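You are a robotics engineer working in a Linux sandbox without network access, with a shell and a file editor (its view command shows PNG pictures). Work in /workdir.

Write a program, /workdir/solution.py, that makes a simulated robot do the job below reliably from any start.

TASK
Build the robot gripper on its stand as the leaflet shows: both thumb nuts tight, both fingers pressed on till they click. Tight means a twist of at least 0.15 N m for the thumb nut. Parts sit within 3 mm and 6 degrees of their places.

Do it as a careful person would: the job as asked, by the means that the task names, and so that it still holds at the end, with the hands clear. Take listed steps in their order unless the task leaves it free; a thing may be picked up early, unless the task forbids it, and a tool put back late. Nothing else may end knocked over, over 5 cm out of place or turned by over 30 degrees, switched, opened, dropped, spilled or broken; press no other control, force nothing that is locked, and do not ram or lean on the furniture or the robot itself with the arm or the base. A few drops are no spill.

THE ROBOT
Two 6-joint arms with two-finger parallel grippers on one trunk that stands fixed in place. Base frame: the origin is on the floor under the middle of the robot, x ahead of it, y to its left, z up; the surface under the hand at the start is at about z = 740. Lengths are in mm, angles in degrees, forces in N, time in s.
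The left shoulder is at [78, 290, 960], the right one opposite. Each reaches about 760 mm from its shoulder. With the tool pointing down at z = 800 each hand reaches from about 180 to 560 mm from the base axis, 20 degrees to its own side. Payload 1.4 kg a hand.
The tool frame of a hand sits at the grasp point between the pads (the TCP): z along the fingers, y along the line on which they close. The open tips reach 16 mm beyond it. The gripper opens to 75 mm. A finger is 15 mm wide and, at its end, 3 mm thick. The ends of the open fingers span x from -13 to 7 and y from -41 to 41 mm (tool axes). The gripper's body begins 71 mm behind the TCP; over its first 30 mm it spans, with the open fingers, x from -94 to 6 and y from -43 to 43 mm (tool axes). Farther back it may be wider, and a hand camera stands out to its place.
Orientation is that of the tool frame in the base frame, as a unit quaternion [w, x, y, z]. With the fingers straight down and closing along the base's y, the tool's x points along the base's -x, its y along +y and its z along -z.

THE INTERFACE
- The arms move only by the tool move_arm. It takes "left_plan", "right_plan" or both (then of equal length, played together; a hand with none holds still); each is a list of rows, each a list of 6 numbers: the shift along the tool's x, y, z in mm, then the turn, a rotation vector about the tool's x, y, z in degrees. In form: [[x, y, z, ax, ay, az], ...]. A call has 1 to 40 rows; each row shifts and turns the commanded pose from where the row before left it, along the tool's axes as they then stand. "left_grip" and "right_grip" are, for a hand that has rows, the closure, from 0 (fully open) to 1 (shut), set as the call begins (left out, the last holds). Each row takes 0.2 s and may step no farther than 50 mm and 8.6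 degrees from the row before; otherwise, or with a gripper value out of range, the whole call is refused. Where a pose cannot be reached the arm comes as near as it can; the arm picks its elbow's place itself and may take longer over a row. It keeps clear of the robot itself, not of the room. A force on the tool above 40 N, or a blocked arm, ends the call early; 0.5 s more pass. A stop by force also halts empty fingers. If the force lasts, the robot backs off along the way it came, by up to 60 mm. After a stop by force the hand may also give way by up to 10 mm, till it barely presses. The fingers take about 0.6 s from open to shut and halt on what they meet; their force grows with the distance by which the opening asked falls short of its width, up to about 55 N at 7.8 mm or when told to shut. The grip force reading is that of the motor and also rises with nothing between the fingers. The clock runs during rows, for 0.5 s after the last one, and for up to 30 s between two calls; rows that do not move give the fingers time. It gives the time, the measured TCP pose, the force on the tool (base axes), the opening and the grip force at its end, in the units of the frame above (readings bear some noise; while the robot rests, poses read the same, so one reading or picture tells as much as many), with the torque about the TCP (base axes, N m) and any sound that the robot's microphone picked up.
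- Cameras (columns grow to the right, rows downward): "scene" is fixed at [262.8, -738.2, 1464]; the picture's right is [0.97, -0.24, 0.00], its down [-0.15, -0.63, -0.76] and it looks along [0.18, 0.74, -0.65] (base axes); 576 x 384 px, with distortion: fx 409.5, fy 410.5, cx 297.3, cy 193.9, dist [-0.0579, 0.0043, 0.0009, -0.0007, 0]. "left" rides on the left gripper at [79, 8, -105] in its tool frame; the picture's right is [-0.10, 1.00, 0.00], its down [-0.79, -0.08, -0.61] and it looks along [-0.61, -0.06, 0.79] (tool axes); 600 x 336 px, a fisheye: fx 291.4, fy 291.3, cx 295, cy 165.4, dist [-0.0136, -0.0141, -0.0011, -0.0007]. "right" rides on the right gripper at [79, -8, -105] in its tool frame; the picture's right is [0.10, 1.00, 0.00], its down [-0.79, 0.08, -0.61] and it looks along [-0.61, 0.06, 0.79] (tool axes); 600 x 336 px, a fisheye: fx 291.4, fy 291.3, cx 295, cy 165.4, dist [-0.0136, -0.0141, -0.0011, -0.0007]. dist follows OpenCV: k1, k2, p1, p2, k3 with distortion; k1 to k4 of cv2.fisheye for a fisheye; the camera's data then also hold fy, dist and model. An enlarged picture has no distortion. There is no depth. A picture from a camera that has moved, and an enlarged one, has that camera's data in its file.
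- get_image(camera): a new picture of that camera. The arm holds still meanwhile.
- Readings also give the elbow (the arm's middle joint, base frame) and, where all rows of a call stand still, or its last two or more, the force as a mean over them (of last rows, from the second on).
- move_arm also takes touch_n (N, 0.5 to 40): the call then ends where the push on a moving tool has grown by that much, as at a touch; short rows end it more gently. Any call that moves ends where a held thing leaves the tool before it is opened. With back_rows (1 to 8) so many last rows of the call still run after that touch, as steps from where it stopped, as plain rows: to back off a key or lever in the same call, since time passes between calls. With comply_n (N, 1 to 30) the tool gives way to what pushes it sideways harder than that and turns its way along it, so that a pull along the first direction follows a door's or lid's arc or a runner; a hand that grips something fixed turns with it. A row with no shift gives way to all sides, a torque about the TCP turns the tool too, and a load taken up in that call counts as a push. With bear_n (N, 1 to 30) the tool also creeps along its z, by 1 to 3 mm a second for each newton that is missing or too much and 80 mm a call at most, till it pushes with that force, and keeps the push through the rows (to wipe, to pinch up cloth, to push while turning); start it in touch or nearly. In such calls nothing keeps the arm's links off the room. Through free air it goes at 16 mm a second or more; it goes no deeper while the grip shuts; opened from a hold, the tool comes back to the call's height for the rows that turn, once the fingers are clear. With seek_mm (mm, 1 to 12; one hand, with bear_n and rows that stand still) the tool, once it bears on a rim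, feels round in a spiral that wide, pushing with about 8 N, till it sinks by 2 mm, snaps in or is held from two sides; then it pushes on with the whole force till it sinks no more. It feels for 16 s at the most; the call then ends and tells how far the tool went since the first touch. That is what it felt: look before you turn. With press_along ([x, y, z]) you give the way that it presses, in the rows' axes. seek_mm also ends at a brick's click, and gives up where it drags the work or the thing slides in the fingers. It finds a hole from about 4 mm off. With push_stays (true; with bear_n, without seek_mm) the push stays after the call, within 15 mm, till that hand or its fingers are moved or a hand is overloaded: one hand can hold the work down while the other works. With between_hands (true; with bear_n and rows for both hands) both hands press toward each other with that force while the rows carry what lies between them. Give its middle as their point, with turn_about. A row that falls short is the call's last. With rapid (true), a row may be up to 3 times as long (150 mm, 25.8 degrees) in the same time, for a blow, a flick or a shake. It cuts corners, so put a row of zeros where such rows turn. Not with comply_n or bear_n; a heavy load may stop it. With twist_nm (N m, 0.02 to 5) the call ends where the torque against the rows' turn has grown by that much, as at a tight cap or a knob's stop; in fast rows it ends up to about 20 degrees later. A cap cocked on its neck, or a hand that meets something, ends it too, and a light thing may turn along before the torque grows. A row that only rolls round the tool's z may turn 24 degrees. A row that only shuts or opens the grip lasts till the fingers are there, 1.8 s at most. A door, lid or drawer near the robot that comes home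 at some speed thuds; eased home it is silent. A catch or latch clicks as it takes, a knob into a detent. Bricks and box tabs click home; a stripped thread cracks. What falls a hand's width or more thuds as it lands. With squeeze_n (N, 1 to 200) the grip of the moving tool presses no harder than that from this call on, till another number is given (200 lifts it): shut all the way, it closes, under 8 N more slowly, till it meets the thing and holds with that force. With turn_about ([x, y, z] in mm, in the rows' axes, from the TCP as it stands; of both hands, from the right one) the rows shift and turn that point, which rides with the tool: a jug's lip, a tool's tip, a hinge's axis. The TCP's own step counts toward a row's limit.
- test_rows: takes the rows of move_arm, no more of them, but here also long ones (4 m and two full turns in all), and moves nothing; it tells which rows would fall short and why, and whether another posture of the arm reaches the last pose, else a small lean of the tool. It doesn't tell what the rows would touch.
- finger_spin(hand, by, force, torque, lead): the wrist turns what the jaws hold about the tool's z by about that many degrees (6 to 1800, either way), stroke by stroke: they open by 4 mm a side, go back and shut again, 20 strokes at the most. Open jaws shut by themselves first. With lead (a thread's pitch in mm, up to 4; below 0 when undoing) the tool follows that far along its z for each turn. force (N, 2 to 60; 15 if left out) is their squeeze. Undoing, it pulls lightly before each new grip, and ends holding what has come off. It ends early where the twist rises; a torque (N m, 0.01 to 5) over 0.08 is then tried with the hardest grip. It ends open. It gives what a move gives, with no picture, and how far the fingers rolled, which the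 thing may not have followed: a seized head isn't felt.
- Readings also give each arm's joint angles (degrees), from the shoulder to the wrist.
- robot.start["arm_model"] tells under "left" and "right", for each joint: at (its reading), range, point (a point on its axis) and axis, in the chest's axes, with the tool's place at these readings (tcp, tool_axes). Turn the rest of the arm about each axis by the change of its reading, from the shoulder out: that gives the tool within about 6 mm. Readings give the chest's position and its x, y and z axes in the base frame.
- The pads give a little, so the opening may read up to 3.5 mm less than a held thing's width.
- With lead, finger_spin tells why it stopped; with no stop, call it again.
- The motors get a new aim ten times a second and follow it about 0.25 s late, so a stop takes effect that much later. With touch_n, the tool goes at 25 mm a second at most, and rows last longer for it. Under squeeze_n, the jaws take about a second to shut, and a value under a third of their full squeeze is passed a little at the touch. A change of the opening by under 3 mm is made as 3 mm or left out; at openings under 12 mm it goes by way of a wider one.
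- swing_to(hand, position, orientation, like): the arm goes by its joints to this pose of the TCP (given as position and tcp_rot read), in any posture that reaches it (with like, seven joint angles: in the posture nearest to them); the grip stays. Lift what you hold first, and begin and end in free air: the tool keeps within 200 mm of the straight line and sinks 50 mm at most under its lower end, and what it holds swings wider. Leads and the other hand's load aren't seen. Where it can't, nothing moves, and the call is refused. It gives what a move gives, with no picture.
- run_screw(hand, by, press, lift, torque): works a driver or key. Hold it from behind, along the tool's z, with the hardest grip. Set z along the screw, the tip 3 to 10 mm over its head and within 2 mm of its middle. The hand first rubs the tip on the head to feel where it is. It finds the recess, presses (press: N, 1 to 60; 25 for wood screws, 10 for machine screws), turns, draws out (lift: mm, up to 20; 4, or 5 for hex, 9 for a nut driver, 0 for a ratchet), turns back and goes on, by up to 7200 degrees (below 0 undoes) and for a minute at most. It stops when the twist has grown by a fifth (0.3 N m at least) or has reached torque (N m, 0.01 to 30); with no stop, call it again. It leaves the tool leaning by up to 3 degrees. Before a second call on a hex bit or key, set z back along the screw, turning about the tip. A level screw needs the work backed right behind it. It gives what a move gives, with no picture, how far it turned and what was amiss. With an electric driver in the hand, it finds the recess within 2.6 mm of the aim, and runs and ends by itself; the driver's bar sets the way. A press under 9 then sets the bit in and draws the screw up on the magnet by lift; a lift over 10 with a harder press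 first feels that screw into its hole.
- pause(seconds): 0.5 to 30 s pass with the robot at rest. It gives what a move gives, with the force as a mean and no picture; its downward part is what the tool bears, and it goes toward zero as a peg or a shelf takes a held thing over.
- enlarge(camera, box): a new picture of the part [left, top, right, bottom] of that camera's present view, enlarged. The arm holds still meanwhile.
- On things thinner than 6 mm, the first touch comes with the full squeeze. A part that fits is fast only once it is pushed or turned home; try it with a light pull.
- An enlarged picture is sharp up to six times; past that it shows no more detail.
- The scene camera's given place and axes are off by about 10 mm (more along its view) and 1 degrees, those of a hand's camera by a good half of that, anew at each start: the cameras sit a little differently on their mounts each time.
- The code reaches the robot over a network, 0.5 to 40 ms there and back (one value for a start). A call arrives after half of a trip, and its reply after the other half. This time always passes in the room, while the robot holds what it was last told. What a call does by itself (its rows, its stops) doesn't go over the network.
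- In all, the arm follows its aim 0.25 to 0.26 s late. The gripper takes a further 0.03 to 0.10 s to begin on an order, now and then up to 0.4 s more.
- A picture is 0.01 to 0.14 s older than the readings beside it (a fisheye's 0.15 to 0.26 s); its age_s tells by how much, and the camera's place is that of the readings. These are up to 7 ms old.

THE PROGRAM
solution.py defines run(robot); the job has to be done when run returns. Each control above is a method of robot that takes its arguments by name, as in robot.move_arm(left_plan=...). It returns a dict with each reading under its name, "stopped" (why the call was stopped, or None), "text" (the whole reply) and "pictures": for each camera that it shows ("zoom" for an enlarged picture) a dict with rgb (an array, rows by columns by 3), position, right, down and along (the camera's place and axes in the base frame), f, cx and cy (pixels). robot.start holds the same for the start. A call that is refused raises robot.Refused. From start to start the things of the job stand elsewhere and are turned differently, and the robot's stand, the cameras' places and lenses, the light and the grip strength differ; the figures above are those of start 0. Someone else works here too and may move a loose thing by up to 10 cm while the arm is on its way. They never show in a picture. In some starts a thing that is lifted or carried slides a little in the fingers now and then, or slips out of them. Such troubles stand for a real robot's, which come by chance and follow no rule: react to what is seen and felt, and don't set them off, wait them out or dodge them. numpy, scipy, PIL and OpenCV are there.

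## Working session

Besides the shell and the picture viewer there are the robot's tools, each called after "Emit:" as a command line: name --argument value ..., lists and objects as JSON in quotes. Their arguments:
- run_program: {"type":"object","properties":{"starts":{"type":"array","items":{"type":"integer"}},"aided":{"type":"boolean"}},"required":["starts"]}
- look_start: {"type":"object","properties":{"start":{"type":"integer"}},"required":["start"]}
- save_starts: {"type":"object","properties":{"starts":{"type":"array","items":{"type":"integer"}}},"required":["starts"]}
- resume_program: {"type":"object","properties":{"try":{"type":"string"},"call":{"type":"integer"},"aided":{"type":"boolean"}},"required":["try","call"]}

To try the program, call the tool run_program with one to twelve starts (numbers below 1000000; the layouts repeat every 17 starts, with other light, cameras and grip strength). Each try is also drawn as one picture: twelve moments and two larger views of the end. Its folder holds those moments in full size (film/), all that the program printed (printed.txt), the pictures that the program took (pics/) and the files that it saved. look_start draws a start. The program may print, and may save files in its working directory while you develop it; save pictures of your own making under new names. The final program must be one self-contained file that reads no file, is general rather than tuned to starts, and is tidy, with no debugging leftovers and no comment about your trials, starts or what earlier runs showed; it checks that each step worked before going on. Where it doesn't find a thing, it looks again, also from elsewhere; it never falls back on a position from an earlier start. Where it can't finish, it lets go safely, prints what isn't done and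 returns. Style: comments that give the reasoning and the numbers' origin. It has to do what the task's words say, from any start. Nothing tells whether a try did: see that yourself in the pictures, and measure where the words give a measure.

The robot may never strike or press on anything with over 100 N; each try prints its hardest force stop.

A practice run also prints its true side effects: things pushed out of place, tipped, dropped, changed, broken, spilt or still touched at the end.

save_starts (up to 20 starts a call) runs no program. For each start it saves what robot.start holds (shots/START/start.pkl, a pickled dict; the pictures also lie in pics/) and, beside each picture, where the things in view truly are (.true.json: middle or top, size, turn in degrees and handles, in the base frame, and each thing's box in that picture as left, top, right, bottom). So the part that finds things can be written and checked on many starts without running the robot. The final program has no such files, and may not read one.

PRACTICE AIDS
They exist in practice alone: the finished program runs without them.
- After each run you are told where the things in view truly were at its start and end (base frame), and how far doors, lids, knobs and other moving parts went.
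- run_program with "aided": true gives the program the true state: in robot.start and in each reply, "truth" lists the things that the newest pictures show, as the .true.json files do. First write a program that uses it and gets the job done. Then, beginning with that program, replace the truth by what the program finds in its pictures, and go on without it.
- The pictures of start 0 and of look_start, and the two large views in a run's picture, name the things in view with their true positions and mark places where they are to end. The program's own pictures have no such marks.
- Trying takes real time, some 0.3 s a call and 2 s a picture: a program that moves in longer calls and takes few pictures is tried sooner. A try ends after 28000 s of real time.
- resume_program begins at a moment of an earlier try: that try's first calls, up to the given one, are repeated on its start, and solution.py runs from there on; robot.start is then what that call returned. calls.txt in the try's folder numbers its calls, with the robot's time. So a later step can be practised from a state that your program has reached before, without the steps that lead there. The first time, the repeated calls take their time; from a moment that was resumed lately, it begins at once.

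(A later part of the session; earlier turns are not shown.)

Emit:
run_program --starts '[238,243,242,244,245,246,247,250,251,252,253,254]'

```text
start 238: the program ran to its end; ended at 1573 s after 1133 calls; force stops 0; side effects: none; picture: runs/060_start238/film.png
truly, at the start (base frame, mm): gear motor middle [417.0, 171.0, 769.0], turned 158.0 degrees; driver board middle [565.0, 219.0, 764.0], turned -102.0 degrees; capacitor middle [284.0, 62.0, 755.0], turned 88.0 degrees; gripper shell middle [556.0, 348.0, 763.0], turned -17.0 degrees; guide deck middle [418.0, 301.0, 748.0], turned -78.0 degrees; brass pinion middle [418.0, -31.0, 750.0], turned -167.0 degrees; slotted cover middle [624.0, -335.0, 761.0], turned -89.0 degrees; toothed rack middle [631.0, 443.0, 757.0], turned -6.0 degrees; finger pad middle [425.0, -357.0, 753.0], turned 33.0 degrees; toothed rack middle [429.0, 489.0, 757.0], turned 157.0 degrees; finger pad middle [348.0, -51.0, 753.0], turned -125.0 degrees; camera mast middle [554.0, 169.0, 776.0], turned -102.0 degrees; wrist camera middle [491.0, -240.0, 752.0], turned -38.0 degrees; thumb nut middle [552.0, -122.0, 749.0], turned -80.0 degrees; gripper finger middle [426.0, 48.0, 748.0], turned -168.0 degrees; thumb nut middle [421.0, -221.0, 749.0], turned -147.0 degrees
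truly, at the end (base frame, mm): gear motor middle [514.0, 5.0, 808.0], turned 115.0 degrees; capacitor middle [515.0, -26.0, 794.0], turned 30.0 degrees; gripper shell middle [515.0, 4.0, 799.0], turned -90.0 degrees; guide deck middle [514.0, 6.0, 830.0], turned -90.0 degrees; brass pinion middle [514.0, 5.0, 838.0], turned -101.0 degrees; slotted cover middle [515.0, 6.0, 841.0], turned -89.0 degrees; toothed rack middle [498.0, 23.0, 845.0], turned -90.0 degrees; finger pad middle [513.0, -17.0, 906.0], turned 90.0 degrees; toothed rack middle [532.0, -12.0, 845.0], turned 90.0 degrees; finger pad middle [516.0, 27.0, 906.0], turned 89.0 degrees; camera mast middle [457.0, 5.0, 802.0], turned -90.0 degrees; wrist camera middle [456.0, 5.0, 835.0], turned -90.0 degrees; thumb nut middle [515.0, 66.0, 853.0], turned -85.0 degrees; gripper finger middle [507.0, 28.0, 882.0], turned -91.0 degrees; thumb nut middle [515.0, -56.0, 853.0], turned 163.0 degrees; gripper finger middle [522.0, -17.0, 882.0], turned 90.0 degrees
The gripper is built.

start 243: the program ran to its end; ended at 1579 s after 1128 calls; force stops 0; side effects: none; picture: runs/060_start243/film.png
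truly, at the start (base frame, mm): gear motor middle [244.0, 161.0, 769.0], turned 76.0 degrees; driver board middle [555.0, 206.0, 764.0], turned -61.0 degrees; capacitor middle [448.0, 449.0, 755.0], turned 139.0 degrees; gripper shell middle [458.0, 331.0, 763.0], turned -160.0 degrees; guide deck middle [329.0, 498.0, 748.0], turned 99.0 degrees; brass pinion middle [244.0, 324.0, 750.0], turned -100.0 degrees; slotted cover middle [433.0, -214.0, 761.0], turned -107.0 degrees; toothed rack middle [255.0, 259.0, 757.0], turned 136.0 degrees; finger pad middle [349.0, -208.0, 753.0], turned 48.0 degrees; toothed rack middle [313.0, 37.0, 757.0], turned 75.0 degrees; finger pad middle [702.0, -257.0, 753.0], turned 99.0 degrees; camera mast middle [580.0, 162.0, 776.0], turned -61.0 degrees; wrist camera middle [531.0, -176.0, 752.0], turned 69.0 degrees; thumb nut middle [417.0, 244.0, 749.0], turned -29.0 degrees; gripper finger middle [372.0, -29.0, 748.0], turned -85.0 degrees; thumb nut middle [493.0, -68.0, 749.0], turned 116.0 degrees
truly, at the end (base frame, mm): gear motor middle [465.0, 55.0, 808.0], turned -164.0 degrees; driver board middle [466.0, 87.0, 797.0], turned -91.0 degrees; capacitor middle [465.0, 23.0, 794.0], turned 49.0 degrees; gripper shell middle [465.0, 55.0, 799.0], turned 90.0 degrees; guide deck middle [465.0, 55.0, 830.0], turned -90.0 degrees; brass pinion middle [465.0, 55.0, 838.0], turned -66.0 degrees; slotted cover middle [465.0, 54.0, 841.0], turned -90.0 degrees; toothed rack middle [482.0, 39.0, 845.0], turned 90.0 degrees; finger pad middle [465.0, 78.0, 906.0], turned 91.0 degrees; toothed rack middle [448.0, 73.0, 845.0], turned -90.0 degrees; finger pad middle [464.0, 34.0, 906.0], turned 90.0 degrees; camera mast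 middle [407.0, 55.0, 802.0], turned -90.0 degrees; wrist camera middle [408.0, 55.0, 835.0], turned 90.0 degrees; thumb nut middle [465.0, 116.0, 853.0], turned -170.0 degrees; gripper finger middle [457.0, 78.0, 882.0], turned -89.0 degrees; thumb nut middle [465.0, -6.0, 853.0], turned -24.0 degrees
The gripper is built.

start 242: the program ran to its end; ended at 1404 s after 979 calls; force stops 0; side effects: none; picture: runs/060_start242/film.png
truly, at the start (base frame, mm): gear motor middle [404.0, -16.0, 769.0], turned -89.0 degrees; driver board middle [515.0, 148.0, 764.0], turned -126.0 degrees; capacitor middle [470.0, 40.0, 755.0], turned -145.0 degrees; gripper shell middle [631.0, 332.0, 763.0], turned -126.0 degrees; guide deck middle [451.0, 403.0, 748.0], turned -22.0 degrees; brass pinion middle [308.0, 243.0, 750.0], turned -151.0 degrees; slotted cover middle [497.0, -430.0, 761.0], turned -111.0 degrees; toothed rack middle [331.0, 60.0, 757.0], turned 41.0 degrees; finger pad middle [343.0, -55.0, 753.0], turned -70.0 degrees; toothed rack middle [306.0, 332.0, 757.0], turned 91.0 degrees; finger pad middle [327.0, -464.0, 753.0], turned -41.0 degrees; camera mast middle [485.0, 107.0, 776.0], turned -126.0 degrees; wrist camera middle [563.0, -143.0, 752.0], turned 8.0 degrees; thumb nut middle [415.0, -258.0, 749.0], turned 47.0 degrees; gripper finger middle [514.0, -293.0, 748.0], turned 4.0 degrees; thumb nut middle [303.0, -393.0, 749.0], turned 34.0 degrees
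truly, at the end (base frame, mm): gear motor middle [465.0, -44.0, 808.0], turned -180.0 degrees; driver board middle [465.0, -14.0, 797.0], turned 90.0 degrees; capacitor middle [464.0, -77.0, 794.0], turned -36.0 degrees; gripper shell middle [465.0, -45.0, 799.0], turned 90.0 degrees; guide deck middle [464.0, -44.0, 830.0], turned -90.0 degrees; brass pinion middle [464.0, -44.0, 838.0], turned 109.0 degrees; slotted cover middle [464.0, -44.0, 841.0], turned -90.0 degrees; toothed rack middle [447.0, -28.0, 845.0], turned -90.0 degrees; finger pad middle [465.0, -23.0, 906.0], turned -89.0 degrees; toothed rack middle [481.0, -63.0, 845.0], turned 90.0 degrees; finger pad middle [463.0, -68.0, 906.0], turned -90.0 degrees; camera mast middle [407.0, -45.0, 802.0], turned -90.0 degrees; wrist camera middle [407.0, -45.0, 835.0], turned -90.0 degrees; thumb nut middle [465.0, 16.0, 853.0], turned 15.0 degrees; gripper finger middle [472.0, -68.0, 882.0], turned 89.0 degrees; thumb nut middle [465.0, -106.0, 853.0], turned -109.0 degrees
The gripper is built.

start 244: the program ran to its end; ended at 1545 s after 1099 calls; force stops 0; side effects: none; picture: runs/060_start244/film.png
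truly, at the start (base frame, mm): gear motor middle [500.0, 216.0, 769.0], turned -100.0 degrees; driver board middle [578.0, 351.0, 764.0], turned -114.0 degrees; capacitor middle [571.0, 128.0, 755.0], turned -50.0 degrees; gripper shell middle [315.0, 351.0, 763.0], turned 72.0 degrees; guide deck middle [539.0, 456.0, 748.0], turned 150.0 degrees; brass pinion middle [430.0, 195.0, 750.0], turned 31.0 degrees; slotted cover middle [514.0, -217.0, 761.0], turned -77.0 degrees; toothed rack middle [454.0, 600.0, 757.0], turned 23.0 degrees; finger pad middle [553.0, 13.0, 753.0], turned 146.0 degrees; toothed rack middle [350.0, 208.0, 757.0], turned -124.0 degrees; finger pad middle [380.0, -189.0, 753.0], turned -133.0 degrees; camera mast middle [557.0, 305.0, 776.0], turned -114.0 degrees; wrist camera middle [376.0, 60.0, 752.0], turned -172.0 degrees; thumb nut middle [234.0, -68.0, 749.0], turned -77.0 degrees; gripper finger middle [234.0, -127.0, 748.0], turned 159.0 degrees; thumb nut middle [240.0, 4.0, 749.0], turned 60.0 degrees
truly, at the end (base frame, mm): gear motor middle [464.0, 105.0, 808.0], turned 171.0 degrees; capacitor middle [465.0, 73.0, 794.0], turned 124.0 degrees; gripper shell middle [464.0, 106.0, 799.0], turned -90.0 degrees; guide deck middle [464.0, 105.0, 830.0], turned 90.0 degrees; brass pinion middle [464.0, 104.0, 838.0], turned -161.0 degrees; slotted cover middle [465.0, 105.0, 841.0], turned 90.0 degrees; toothed rack middle [482.0, 88.0, 845.0], turned 90.0 degrees; finger pad middle [464.0, 83.0, 906.0], turned 91.0 degrees; toothed rack middle [447.0, 121.0, 845.0], turned -90.0 degrees; finger pad middle [466.0, 126.0, 906.0], turned -90.0 degrees; camera mast middle [408.0, 105.0, 802.0], turned -90.0 degrees; wrist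 camera middle [408.0, 105.0, 835.0], turned 89.0 degrees; thumb nut middle [465.0, 44.0, 853.0], turned 140.0 degrees; gripper finger middle [472.0, 83.0, 882.0], turned 91.0 degrees; thumb nut middle [465.0, 166.0, 853.0], turned -33.0 degrees; gripper finger middle [457.0, 126.0, 882.0], turned -90.0 degrees
The gripper is built.

start 245: the program ran to its end; ended at 1674 s after 1190 calls; force stops 0; side effects: none; picture: runs/060_start245/film.png
truly, at the start (base frame, mm): gear motor middle [409.0, -49.0, 769.0], turned 75.0 degrees; driver board middle [645.0, 164.0, 764.0], turned -98.0 degrees; capacitor middle [340.0, -70.0, 755.0], turned 151.0 degrees; gripper shell middle [384.0, 84.0, 763.0], turned 173.0 degrees; guide deck middle [516.0, 130.0, 748.0], turned 100.0 degrees; brass pinion middle [573.0, 282.0, 750.0], turned -136.0 degrees; slotted cover middle [540.0, -448.0, 761.0], turned -101.0 degrees; toothed rack middle [409.0, 242.0, 757.0], turned -105.0 degrees; finger pad middle [533.0, -247.0, 753.0], turned 33.0 degrees; toothed rack middle [328.0, 232.0, 757.0], turned -112.0 degrees; finger pad middle [598.0, -311.0, 753.0], turned 100.0 degrees; camera mast middle [638.0, 113.0, 776.0], turned -98.0 degrees; wrist camera middle [405.0, -281.0, 752.0], turned 81.0 degrees; thumb nut middle [526.0, -312.0, 749.0], turned -63.0 degrees; gripper finger middle [695.0, -13.0, 748.0], turned 156.0 degrees; thumb nut middle [463.0, -499.0, 749.0], turned -150.0 degrees
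truly, at the end (base frame, mm): gear motor middle [565.0, -96.0, 808.0], turned 100.0 degrees; driver board middle [565.0, -64.0, 797.0], turned -90.0 degrees; capacitor middle [565.0, -127.0, 794.0], turned 104.0 degrees; gripper shell middle [565.0, -95.0, 799.0], turned -90.0 degrees; guide deck middle [565.0, -95.0, 830.0], turned 90.0 degrees; brass pinion middle [565.0, -96.0, 838.0], turned -84.0 degrees; slotted cover middle [565.0, -96.0, 841.0], turned 90.0 degrees; toothed rack middle [548.0, -92.0, 845.0], turned -90.0 degrees; finger pad middle [533.0, -247.0, 753.0], turned 33.0 degrees; toothed rack middle [583.0, -111.0, 845.0], turned 90.0 degrees; finger pad middle [598.0, -311.0, 753.0], turned 100.0 degrees; camera mast middle [637.0, 114.0, 776.0], turned -98.0 degrees; wrist camera middle [405.0, -281.0, 752.0], turned 81.0 degrees; thumb nut middle [565.0, -34.0, 853.0], turned -87.0 degrees; gripper finger middle [477.0, 341.0, 748.0], turned -180.0 degrees; thumb nut middle [565.0, -156.0, 853.0], turned 166.0 degrees
Stopped: the finger is nowhere to be seen
Not done: finger, finger, finger pad, finger pad, mast, camera

start 246: the program ran to its end; ended at 1200 s after 874 calls; force stops 0; side effects: none; picture: runs/060_start246/film.png
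truly, at the start (base frame, mm): gear motor middle [534.0, -172.0, 769.0], turned -170.0 degrees; driver board middle [439.0, 147.0, 764.0], turned -88.0 degrees; capacitor middle [504.0, -28.0, 755.0], turned -115.0 degrees; gripper shell middle [441.0, 347.0, 763.0], turned -47.0 degrees; guide deck middle [308.0, 395.0, 748.0], turned -96.0 degrees; brass pinion middle [536.0, 126.0, 750.0], turned 58.0 degrees; slotted cover middle [602.0, -343.0, 761.0], turned -121.0 degrees; toothed rack middle [203.0, 375.0, 757.0], turned 107.0 degrees; finger pad middle [210.0, -438.0, 753.0], turned -43.0 degrees; toothed rack middle [386.0, 102.0, 757.0], turned -90.0 degrees; finger pad middle [427.0, -443.0, 753.0], turned 40.0 degrees; camera mast middle [441.0, 97.0, 776.0], turned -88.0 degrees; wrist camera middle [276.0, -363.0, 752.0], turned 160.0 degrees; thumb nut middle [266.0, -202.0, 749.0], turned -112.0 degrees; gripper finger middle [241.0, 4.0, 748.0], turned 53.0 degrees; thumb nut middle [444.0, -137.0, 749.0], turned -41.0 degrees
truly, at the end (base frame, mm): driver board middle [416.0, -14.0, 797.0], turned -90.0 degrees; capacitor middle [416.0, -77.0, 794.0], turned -130.0 degrees; gripper shell middle [415.0, -46.0, 799.0], turned -90.0 degrees; guide deck middle [414.0, -46.0, 830.0], turned 90.0 degrees; brass pinion middle [414.0, -45.0, 838.0], turned 67.0 degrees; slotted cover middle [414.0, -45.0, 841.0], turned -90.0 degrees; toothed rack middle [431.0, -63.0, 845.0], turned 90.0 degrees; finger pad middle [413.0, -68.0, 906.0], turned -89.0 degrees; toothed rack middle [397.0, -29.0, 845.0], turned -90.0 degrees; finger pad middle [416.0, -24.0, 906.0], turned 92.0 degrees; camera mast middle [358.0, -45.0, 802.0], turned -90.0 degrees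; wrist camera middle [358.0, -45.0, 835.0], turned -91.0 degrees; thumb nut middle [415.0, -106.0, 853.0], turned 107.0 degrees; gripper finger middle [422.0, -68.0, 882.0], turned 90.0 degrees; thumb nut middle [415.0, 16.0, 853.0], turned -105.0 degrees; gripper finger middle [407.0, -24.0, 882.0], turned -89.0 degrees
The gripper is built.

start 247: the program ran to its end; ended at 1959 s after 1414 calls; force stops 1, the hardest at 47 N; side effects: none; picture: runs/060_start247/film.png
truly, at the start (base frame, mm): gear motor middle [356.0, 17.0, 769.0], turned -148.0 degrees; driver board middle [562.0, 195.0, 764.0], turned -100.0 degrees; capacitor middle [398.0, -85.0, 755.0], turned 2.0 degrees; gripper shell middle [448.0, 507.0, 763.0], turned -84.0 degrees; guide deck middle [335.0, 493.0, 748.0], turned 79.0 degrees; brass pinion middle [266.0, 119.0, 750.0], turned 138.0 degrees; slotted cover middle [472.0, -186.0, 761.0], turned -87.0 degrees; toothed rack middle [274.0, 298.0, 757.0], turned 111.0 degrees; finger pad middle [250.0, -394.0, 753.0], turned -162.0 degrees; toothed rack middle [322.0, 131.0, 757.0], turned -104.0 degrees; finger pad middle [396.0, -33.0, 753.0], turned 135.0 degrees; camera mast middle [553.0, 145.0, 776.0], turned -100.0 degrees; wrist camera middle [486.0, -375.0, 752.0], turned 92.0 degrees; thumb nut middle [374.0, -145.0, 749.0], turned -71.0 degrees; gripper finger middle [356.0, -206.0, 748.0], turned 33.0 degrees; thumb nut middle [556.0, -189.0, 749.0], turned 78.0 degrees
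truly, at the end (base frame, mm): gear motor middle [464.0, 55.0, 808.0], turned -164.0 degrees; driver board middle [465.0, 88.0, 797.0], turned -90.0 degrees; capacitor middle [465.0, 23.0, 794.0], turned 19.0 degrees; gripper shell middle [465.0, 55.0, 799.0], turned 90.0 degrees; guide deck middle [465.0, 56.0, 830.0], turned -90.0 degrees; brass pinion middle [464.0, 56.0, 838.0], turned 75.0 degrees; slotted cover middle [465.0, 55.0, 841.0], turned -90.0 degrees; toothed rack middle [482.0, 32.0, 845.0], turned 89.0 degrees; finger pad middle [250.0, -394.0, 753.0], turned -162.0 degrees; toothed rack middle [446.0, 88.0, 845.0], turned -89.0 degrees; finger pad middle [396.0, -33.0, 753.0], turned 135.0 degrees; camera mast middle [553.0, 144.0, 776.0], turned -101.0 degrees; wrist camera middle [486.0, -375.0, 752.0], turned 92.0 degrees; thumb nut middle [465.0, 116.0, 853.0], turned -164.0 degrees; gripper finger middle [335.0, -221.0, 758.0], turned -1.0 degrees; thumb nut middle [465.0, -6.0, 853.0], turned 32.0 degrees
Stopped: something keeps the finger from lining up
Not done: finger, finger, finger pad, finger pad, mast, camera

start 250: the program ran to its end; ended at 1397 s after 1017 calls; force stops 0; side effects: none; picture: runs/060_start250/film.png
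truly, at the start (base frame, mm): gear motor middle [343.0, 122.0, 769.0], turned 170.0 degrees; driver board middle [534.0, 125.0, 764.0], turned -78.0 degrees; capacitor middle [387.0, 20.0, 755.0], turned -151.0 degrees; gripper shell middle [228.0, 153.0, 763.0], turned 113.0 degrees; guide deck middle [311.0, -24.0, 748.0], turned -104.0 degrees; brass pinion middle [500.0, -124.0, 750.0], turned 87.0 degrees; slotted cover middle [439.0, -422.0, 761.0], turned -60.0 degrees; toothed rack middle [474.0, 229.0, 757.0], turned -143.0 degrees; finger pad middle [323.0, -256.0, 753.0], turned 153.0 degrees; toothed rack middle [289.0, 393.0, 757.0], turned -51.0 degrees; finger pad middle [291.0, -576.0, 753.0], turned -149.0 degrees; camera mast middle [545.0, 76.0, 776.0], turned -78.0 degrees; wrist camera middle [202.0, -247.0, 752.0], turned 176.0 degrees; thumb nut middle [283.0, -202.0, 749.0], turned -54.0 degrees; gripper finger middle [266.0, -372.0, 748.0], turned 161.0 degrees; thumb nut middle [528.0, 12.0, 749.0], turned -4.0 degrees
truly, at the end (base frame, mm): gear motor middle [414.0, -95.0, 808.0], turned 111.0 degrees; driver board middle [414.0, -63.0, 797.0], turned -90.0 degrees; capacitor middle [416.0, -127.0, 794.0], turned 106.0 degrees; gripper shell middle [415.0, -95.0, 799.0], turned 90.0 degrees; guide deck middle [414.0, -96.0, 830.0], turned -90.0 degrees; brass pinion middle [414.0, -95.0, 838.0], turned 41.0 degrees; slotted cover middle [415.0, -95.0, 841.0], turned 90.0 degrees; toothed rack middle [397.0, -79.0, 845.0], turned -90.0 degrees; finger pad middle [416.0, -73.0, 906.0], turned 91.0 degrees; toothed rack middle [431.0, -112.0, 845.0], turned 90.0 degrees; finger pad middle [413.0, -117.0, 906.0], turned -90.0 degrees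; camera mast middle [357.0, -95.0, 802.0], turned -90.0 degrees; wrist camera middle [357.0, -95.0, 835.0], turned -91.0 degrees; thumb nut middle [415.0, -156.0, 853.0], turned -103.0 degrees; gripper finger middle [422.0, -117.0, 882.0], turned 90.0 degrees; thumb nut middle [415.0, -34.0, 853.0], turned -125.0 degrees
The gripper is built.

start 251: the program ran to its end; ended at 781 s after 531 calls; force stops 0; side effects: none; picture: runs/060_start251/film.png
truly, at the start (base frame, mm): gear motor middle [544.0, 286.0, 769.0], turned 50.0 degrees; driver board middle [560.0, 220.0, 764.0], turned -83.0 degrees; capacitor middle [367.0, -196.0, 755.0], turned -118.0 degrees; gripper shell middle [693.0, 307.0, 763.0], turned 30.0 degrees; guide deck middle [397.0, 423.0, 748.0], turned 130.0 degrees; brass pinion middle [310.0, 91.0, 750.0], turned 128.0 degrees; slotted cover middle [562.0, -366.0, 761.0], turned -94.0 degrees; toothed rack middle [434.0, 194.0, 757.0], turned 108.0 degrees; finger pad middle [554.0, -219.0, 753.0], turned 108.0 degrees; toothed rack middle [381.0, 14.0, 757.0], turned 120.0 degrees; finger pad middle [437.0, -151.0, 753.0], turned -1.0 degrees; camera mast middle [566.0, 170.0, 776.0], turned -83.0 degrees; wrist camera middle [324.0, -395.0, 752.0], turned 44.0 degrees; thumb nut middle [627.0, 161.0, 749.0], turned -110.0 degrees; gripper finger middle [639.0, -17.0, 748.0], turned 83.0 degrees; thumb nut middle [495.0, -168.0, 749.0], turned 104.0 degrees
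truly, at the end (base frame, mm): capacitor middle [515.0, -26.0, 794.0], turned 62.0 degrees; gripper shell middle [515.0, 5.0, 799.0], turned -90.0 degrees; guide deck middle [515.0, 6.0, 830.0], turned 90.0 degrees; brass pinion middle [514.0, 5.0, 838.0], turned 94.0 degrees; slotted cover middle [513.0, -337.0, 746.0], turned -71.0 degrees; toothed rack middle [496.0, 23.0, 845.0], turned -90.0 degrees; finger pad middle [438.0, -340.0, 753.0], turned 2.0 degrees; toothed rack middle [533.0, -10.0, 845.0], turned 90.0 degrees; finger pad middle [437.0, -151.0, 753.0], turned -1.0 degrees; camera mast middle [565.0, 169.0, 776.0], turned -83.0 degrees; wrist camera middle [324.0, -395.0, 752.0], turned 44.0 degrees; gripper finger middle [377.0, -299.0, 748.0], turned -90.0 degrees; thumb nut middle [495.0, -168.0, 749.0], turned 104.0 degrees; gripper finger middle [317.0, -280.0, 748.0], turned 90.0 degrees; cover rest middle [562.0, -366.0, 749.0], turned -94.0 degrees; board holder middle [561.0, 195.0, 749.0], turned -83.0 degrees
Stopped: no grip brings the cover to its place
Not done: cover, thumb nut, thumb nut, finger, finger, finger pad, finger pad, mast, camera

start 252: the program ran to its end; ended at 1593 s after 1144 calls; force stops 0; side effects: none; picture: runs/060_start252/film.png
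truly, at the start (base frame, mm): gear motor middle [420.0, 471.0, 769.0], turned 151.0 degrees; driver board middle [437.0, 257.0, 764.0], turned -87.0 degrees; capacitor middle [218.0, 189.0, 755.0], turned -11.0 degrees; gripper shell middle [641.0, 329.0, 763.0], turned -77.0 degrees; guide deck middle [343.0, 278.0, 748.0], turned -92.0 degrees; brass pinion middle [284.0, 191.0, 750.0], turned 177.0 degrees; slotted cover middle [512.0, -283.0, 761.0], turned -83.0 degrees; toothed rack middle [436.0, 371.0, 757.0], turned 168.0 degrees; finger pad middle [356.0, -122.0, 753.0], turned 78.0 degrees; toothed rack middle [245.0, 455.0, 757.0], turned -117.0 degrees; finger pad middle [379.0, -176.0, 753.0], turned -155.0 degrees; camera mast middle [440.0, 206.0, 776.0], turned -87.0 degrees; wrist camera middle [554.0, -157.0, 752.0], turned 74.0 degrees; thumb nut middle [437.0, -242.0, 749.0], turned -135.0 degrees; gripper finger middle [332.0, 123.0, 748.0], turned -103.0 degrees; thumb nut middle [361.0, -252.0, 749.0], turned 76.0 degrees
truly, at the end (base frame, mm): gear motor middle [464.0, 56.0, 808.0], turned 59.0 degrees; driver board middle [465.0, 86.0, 797.0], turned -90.0 degrees; capacitor middle [465.0, 24.0, 794.0], turned -73.0 degrees; gripper shell middle [466.0, 55.0, 799.0], turned 90.0 degrees; guide deck middle [466.0, 56.0, 830.0], turned 90.0 degrees; brass pinion middle [465.0, 56.0, 838.0], turned -165.0 degrees; slotted cover middle [465.0, 56.0, 841.0], turned 90.0 degrees; toothed rack middle [448.0, 73.0, 845.0], turned -90.0 degrees; finger pad middle [466.0, 77.0, 906.0], turned 90.0 degrees; toothed rack middle [482.0, 39.0, 845.0], turned 91.0 degrees; finger pad middle [465.0, 34.0, 906.0], turned -90.0 degrees; camera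 mast middle [407.0, 55.0, 802.0], turned -88.0 degrees; wrist camera middle [407.0, 55.0, 835.0], turned 91.0 degrees; thumb nut middle [465.0, 116.0, 853.0], turned -120.0 degrees; gripper finger middle [458.0, 78.0, 882.0], turned -90.0 degrees; thumb nut middle [465.0, -6.0, 853.0], turned -48.0 degrees
The gripper is built.

start 253: the program ran to its end; ended at 1491 s after 1084 calls; force stops 0; side effects: none; picture: runs/060_start253/film.png
truly, at the start (base frame, mm): gear motor middle [338.0, 61.0, 769.0], turned -108.0 degrees; driver board middle [517.0, 169.0, 764.0], turned -88.0 degrees; capacitor middle [318.0, 338.0, 755.0], turned 132.0 degrees; gripper shell middle [543.0, 342.0, 763.0], turned 0.0 degrees; guide deck middle [405.0, 290.0, 748.0], turned -78.0 degrees; brass pinion middle [428.0, -94.0, 750.0], turned 116.0 degrees; slotted cover middle [546.0, -436.0, 761.0], turned -104.0 degrees; toothed rack middle [367.0, 157.0, 757.0], turned -139.0 degrees; finger pad middle [501.0, -267.0, 753.0], turned -170.0 degrees; toothed rack middle [447.0, 99.0, 757.0], turned 105.0 degrees; finger pad middle [397.0, -371.0, 753.0], turned 2.0 degrees; camera mast middle [519.0, 118.0, 776.0], turned -88.0 degrees; wrist camera middle [349.0, -52.0, 752.0], turned -124.0 degrees; thumb nut middle [467.0, -382.0, 749.0], turned 100.0 degrees; gripper finger middle [604.0, -85.0, 748.0], turned 143.0 degrees; thumb nut middle [513.0, -206.0, 749.0], turned 129.0 degrees
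truly, at the end (base frame, mm): gear motor middle [515.0, -45.0, 808.0], turned 177.0 degrees; driver board middle [515.0, -13.0, 797.0], turned -90.0 degrees; capacitor middle [516.0, -78.0, 794.0], turned 147.0 degrees; gripper shell middle [515.0, -45.0, 799.0], turned -90.0 degrees; guide deck middle [515.0, -45.0, 830.0], turned -90.0 degrees; brass pinion middle [515.0, -45.0, 838.0], turned 56.0 degrees; slotted cover middle [515.0, -44.0, 841.0], turned 91.0 degrees; toothed rack middle [532.0, -63.0, 845.0], turned 90.0 degrees; finger pad middle [516.0, -24.0, 906.0], turned 89.0 degrees; toothed rack middle [498.0, -28.0, 845.0], turned -89.0 degrees; finger pad middle [514.0, -68.0, 906.0], turned 90.0 degrees; camera mast middle [457.0, -45.0, 802.0], turned -91.0 degrees; wrist camera middle [457.0, -45.0, 835.0], turned -92.0 degrees; thumb nut middle [515.0, -106.0, 853.0], turned -68.0 degrees; gripper finger middle [523.0, -68.0, 882.0], turned 90.0 degrees; thumb nut middle [515.0, 16.0, 853.0], turned 85.0 degrees
The gripper is built.

start 254: the program ran to its end; ended at 1486 s after 1056 calls; force stops 0; side effects: none; picture: runs/060_start254/film.png
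truly, at the start (base frame, mm): gear motor middle [352.0, 159.0, 769.0], turned -125.0 degrees; driver board middle [485.0, 135.0, 764.0], turned -55.0 degrees; capacitor middle [290.0, -96.0, 755.0], turned 31.0 degrees; gripper shell middle [680.0, 278.0, 763.0], turned 31.0 degrees; guide deck middle [430.0, 393.0, 748.0], turned 57.0 degrees; brass pinion middle [402.0, 262.0, 750.0], turned -2.0 degrees; slotted cover middle [585.0, -417.0, 761.0], turned -94.0 degrees; toothed rack middle [250.0, 155.0, 757.0], turned 84.0 degrees; finger pad middle [407.0, -463.0, 753.0], turned -107.0 degrees; toothed rack middle [251.0, 331.0, 757.0], turned -92.0 degrees; finger pad middle [256.0, -52.0, 753.0], turned -48.0 degrees; camera mast middle [514.0, 94.0, 776.0], turned -55.0 degrees; wrist camera middle [269.0, -383.0, 752.0], turned 169.0 degrees; thumb nut middle [475.0, -360.0, 749.0], turned -92.0 degrees; gripper finger middle [375.0, -39.0, 748.0], turned 45.0 degrees; thumb nut middle [335.0, -511.0, 749.0], turned 141.0 degrees
truly, at the end (base frame, mm): gear motor middle [464.0, -45.0, 808.0], turned 154.0 degrees; driver board middle [465.0, -13.0, 797.0], turned -89.0 degrees; capacitor middle [465.0, -77.0, 794.0], turned -103.0 degrees; gripper shell middle [466.0, -46.0, 799.0], turned -90.0 degrees; guide deck middle [464.0, -45.0, 830.0], turned -90.0 degrees; brass pinion middle [465.0, -45.0, 838.0], turned -31.0 degrees; slotted cover middle [465.0, -44.0, 841.0], turned 91.0 degrees; toothed rack middle [447.0, -28.0, 845.0], turned -90.0 degrees; finger pad middle [464.0, -68.0, 906.0], turned -90.0 degrees; toothed rack middle [482.0, -63.0, 845.0], turned 89.0 degrees; finger pad middle [465.0, -22.0, 906.0], turned -90.0 degrees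; camera mast middle [407.0, -45.0, 802.0], turned -89.0 degrees; wrist camera middle [407.0, -45.0, 835.0], turned -89.0 degrees; thumb nut middle [465.0, 16.0, 853.0], turned -86.0 degrees; gripper finger middle [457.0, -23.0, 882.0], turned -90.0 degrees; thumb nut middle [465.0, -106.0, 853.0], turned 78.0 degrees
The gripper is built.
```

```bash
cd /workdir; ls -la --time-style=full-iso runs/060_start*/printed.txt | awk '{print $7,$9}'; cat dev/pz2.py; for s in 245 247 251; do ls runs/060_start$s/pics/*.png | wc -l;  ls runs/060_start$s/pics/*.png | sort -V | tail -1; done
```

```text
23:27:42.640387679 runs/060_start238/printed.txt
23:21:15.020232324 runs/060_start242/printed.txt
23:29:05.151477120 runs/060_start243/printed.txt
23:27:19.466666840 runs/060_start244/printed.txt
23:31:13.234964986 runs/060_start245/printed.txt
23:14:52.769035296 runs/060_start246/printed.txt
23:48:45.440765960 runs/060_start247/printed.txt
23:23:06.948236415 runs/060_start250/printed.txt
22:59:30.753485573 runs/060_start251/printed.txt
23:29:39.741161119 runs/060_start252/printed.txt
23:24:56.860828480 runs/060_start253/printed.txt
23:22:43.304551410 runs/060_start254/printed.txt
"""montage of a run's own pictures: pz2.py RUN lo hi [size] [cols]"""
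import cv2,glob,numpy as np,re,sys
run,lo,hi=sys.argv[1],int(sys.argv[2]),int(sys.argv[3]); size=int(sys.argv[4]) if len(sys.argv)>4 else 300; cols=int(sys.argv[5]) if len(sys.argv)>5 else 6
num=lambda f:int(re.search(r'(\d+)_zoom',f).group(1))
sel=[f for f in sorted(glob.glob('/workdir/runs/%s/pics/*_zoom.png'%run),key=num) if lo<=num(f)<=hi]
sel=sel[::max(1,-(-len(sel)//30))]
ims=[]
for f in sel:
    im=cv2.imread(f); im=cv2.resize(im,(size,size),interpolation=cv2.INTER_AREA); im=(255*(im/255.)**0.7).astype(np.uint8); cv2.putText(im,str(num(f)),(5,20),0,0.7,(0,0,255),2); ims.append(im)
while len(ims)%cols: ims.append(np.zeros_like(ims[0]))
cv2.imwrite('/workdir/tmp/m.png',np.vstack([np.hstack(ims[i:i+cols]) for i in range(0,len(ims),cols)]))
405
runs/060_start245/pics/1250_zoom.png
463
runs/060_start247/pics/1472_zoom.png
212
runs/060_start251/pics/575_zoom.png
```

View /workdir/runs/060_start251/film.png

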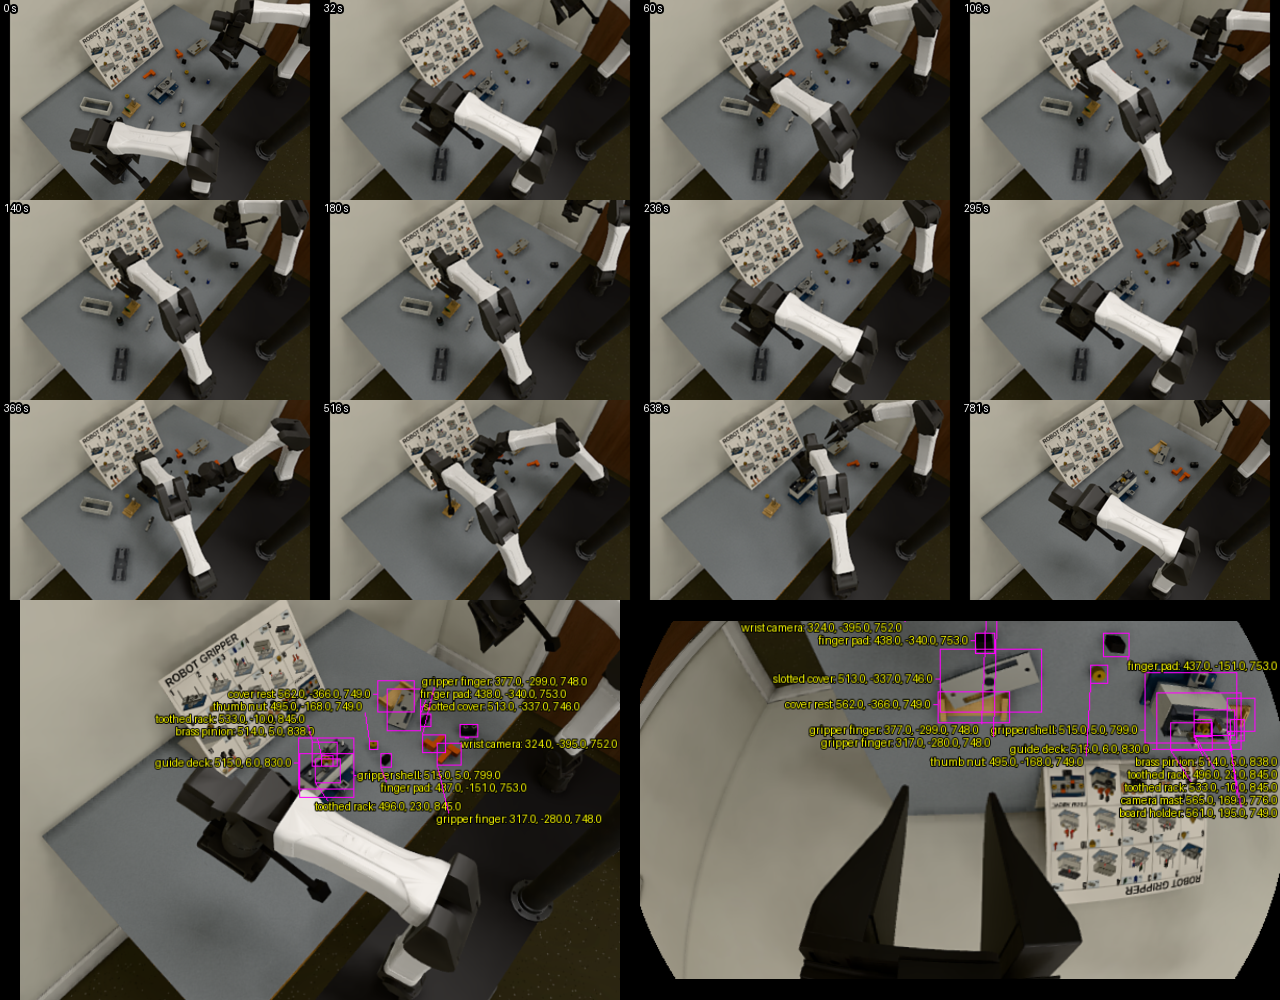

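```bash
cd /workdir && python dev/pz2.py 060_start251 535 575 300 6; tail -45 runs/060_start251/calls.txt | tr '\n' ';'
```

```text
487 701.5 s move_arm;488 703.5 s move_arm;489 707.4 s move_arm;490 707.4 s enlarge;491 713.9 s move_arm;492 714.6 s swing_to;493 714.6 s enlarge;494 716.8 s move_arm;495 716.8 s enlarge;496 718.1 s move_arm;497 718.1 s enlarge;498 720.8 s move_arm;499 722.6 s move_arm;500 722.6 s enlarge;501 730.7 s move_arm;502 730.7 s enlarge;503 732.8 s move_arm;504 733.5 s move_arm;505 734.7 s move_arm;506 736.6 s move_arm;507 740.8 s move_arm;508 740.8 s enlarge;509 746.9 s move_arm;510 747.6 s swing_to;511 747.7 s enlarge;512 749.8 s move_arm;513 749.8 s enlarge;514 751.1 s move_arm;515 751.1 s enlarge;516 752.4 s move_arm;517 752.4 s enlarge;518 755.1 s move_arm;519 756.8 s move_arm;520 756.9 s enlarge;521 761.9 s move_arm;522 761.9 s enlarge;523 764.1 s move_arm;524 764.8 s move_arm;525 766.0 s move_arm;526 767.9 s move_arm;527 771.9 s move_arm;528 771.9 s enlarge;529 777.5 s move_arm;530 780.1 s move_arm;531 781.1 s move_arm;
```

View /workdir/tmp/m.png

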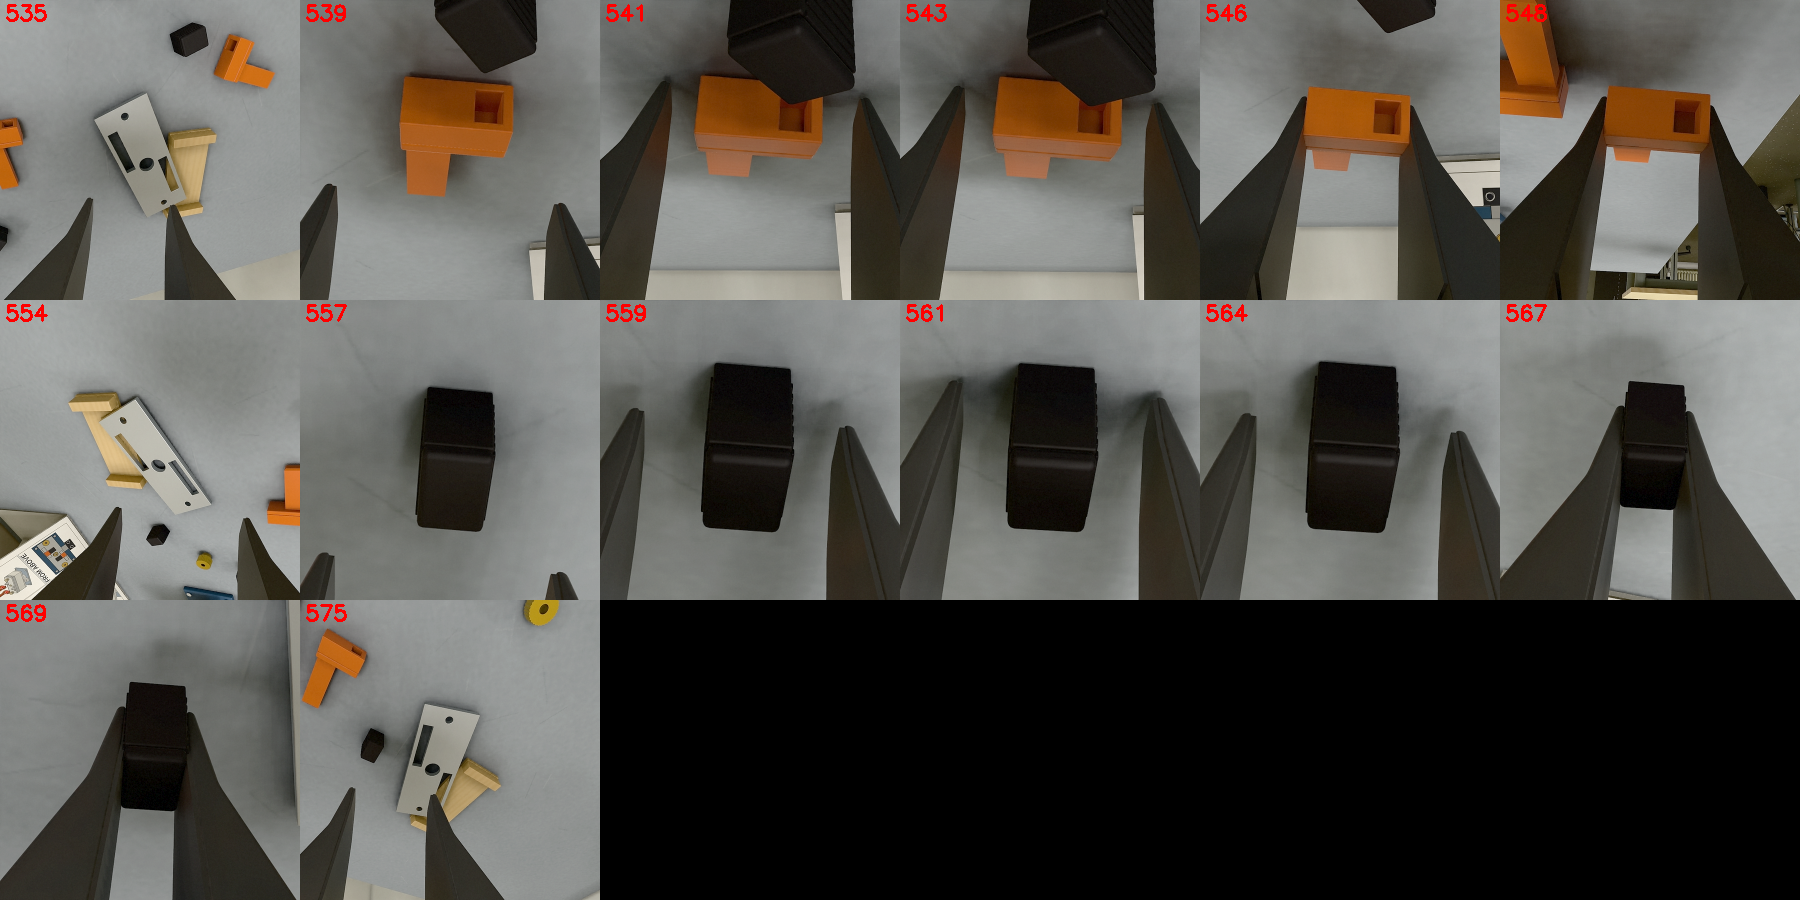

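```bash
cd /workdir && python dev/pz2.py 060_start251 505 534 300 6; cp tmp/m.png tmp/m1.png; python dev/pz2.py 060_start245 780 1250 280 6; cp tmp/m.png tmp/m2.png
```

```text
(no output)
```

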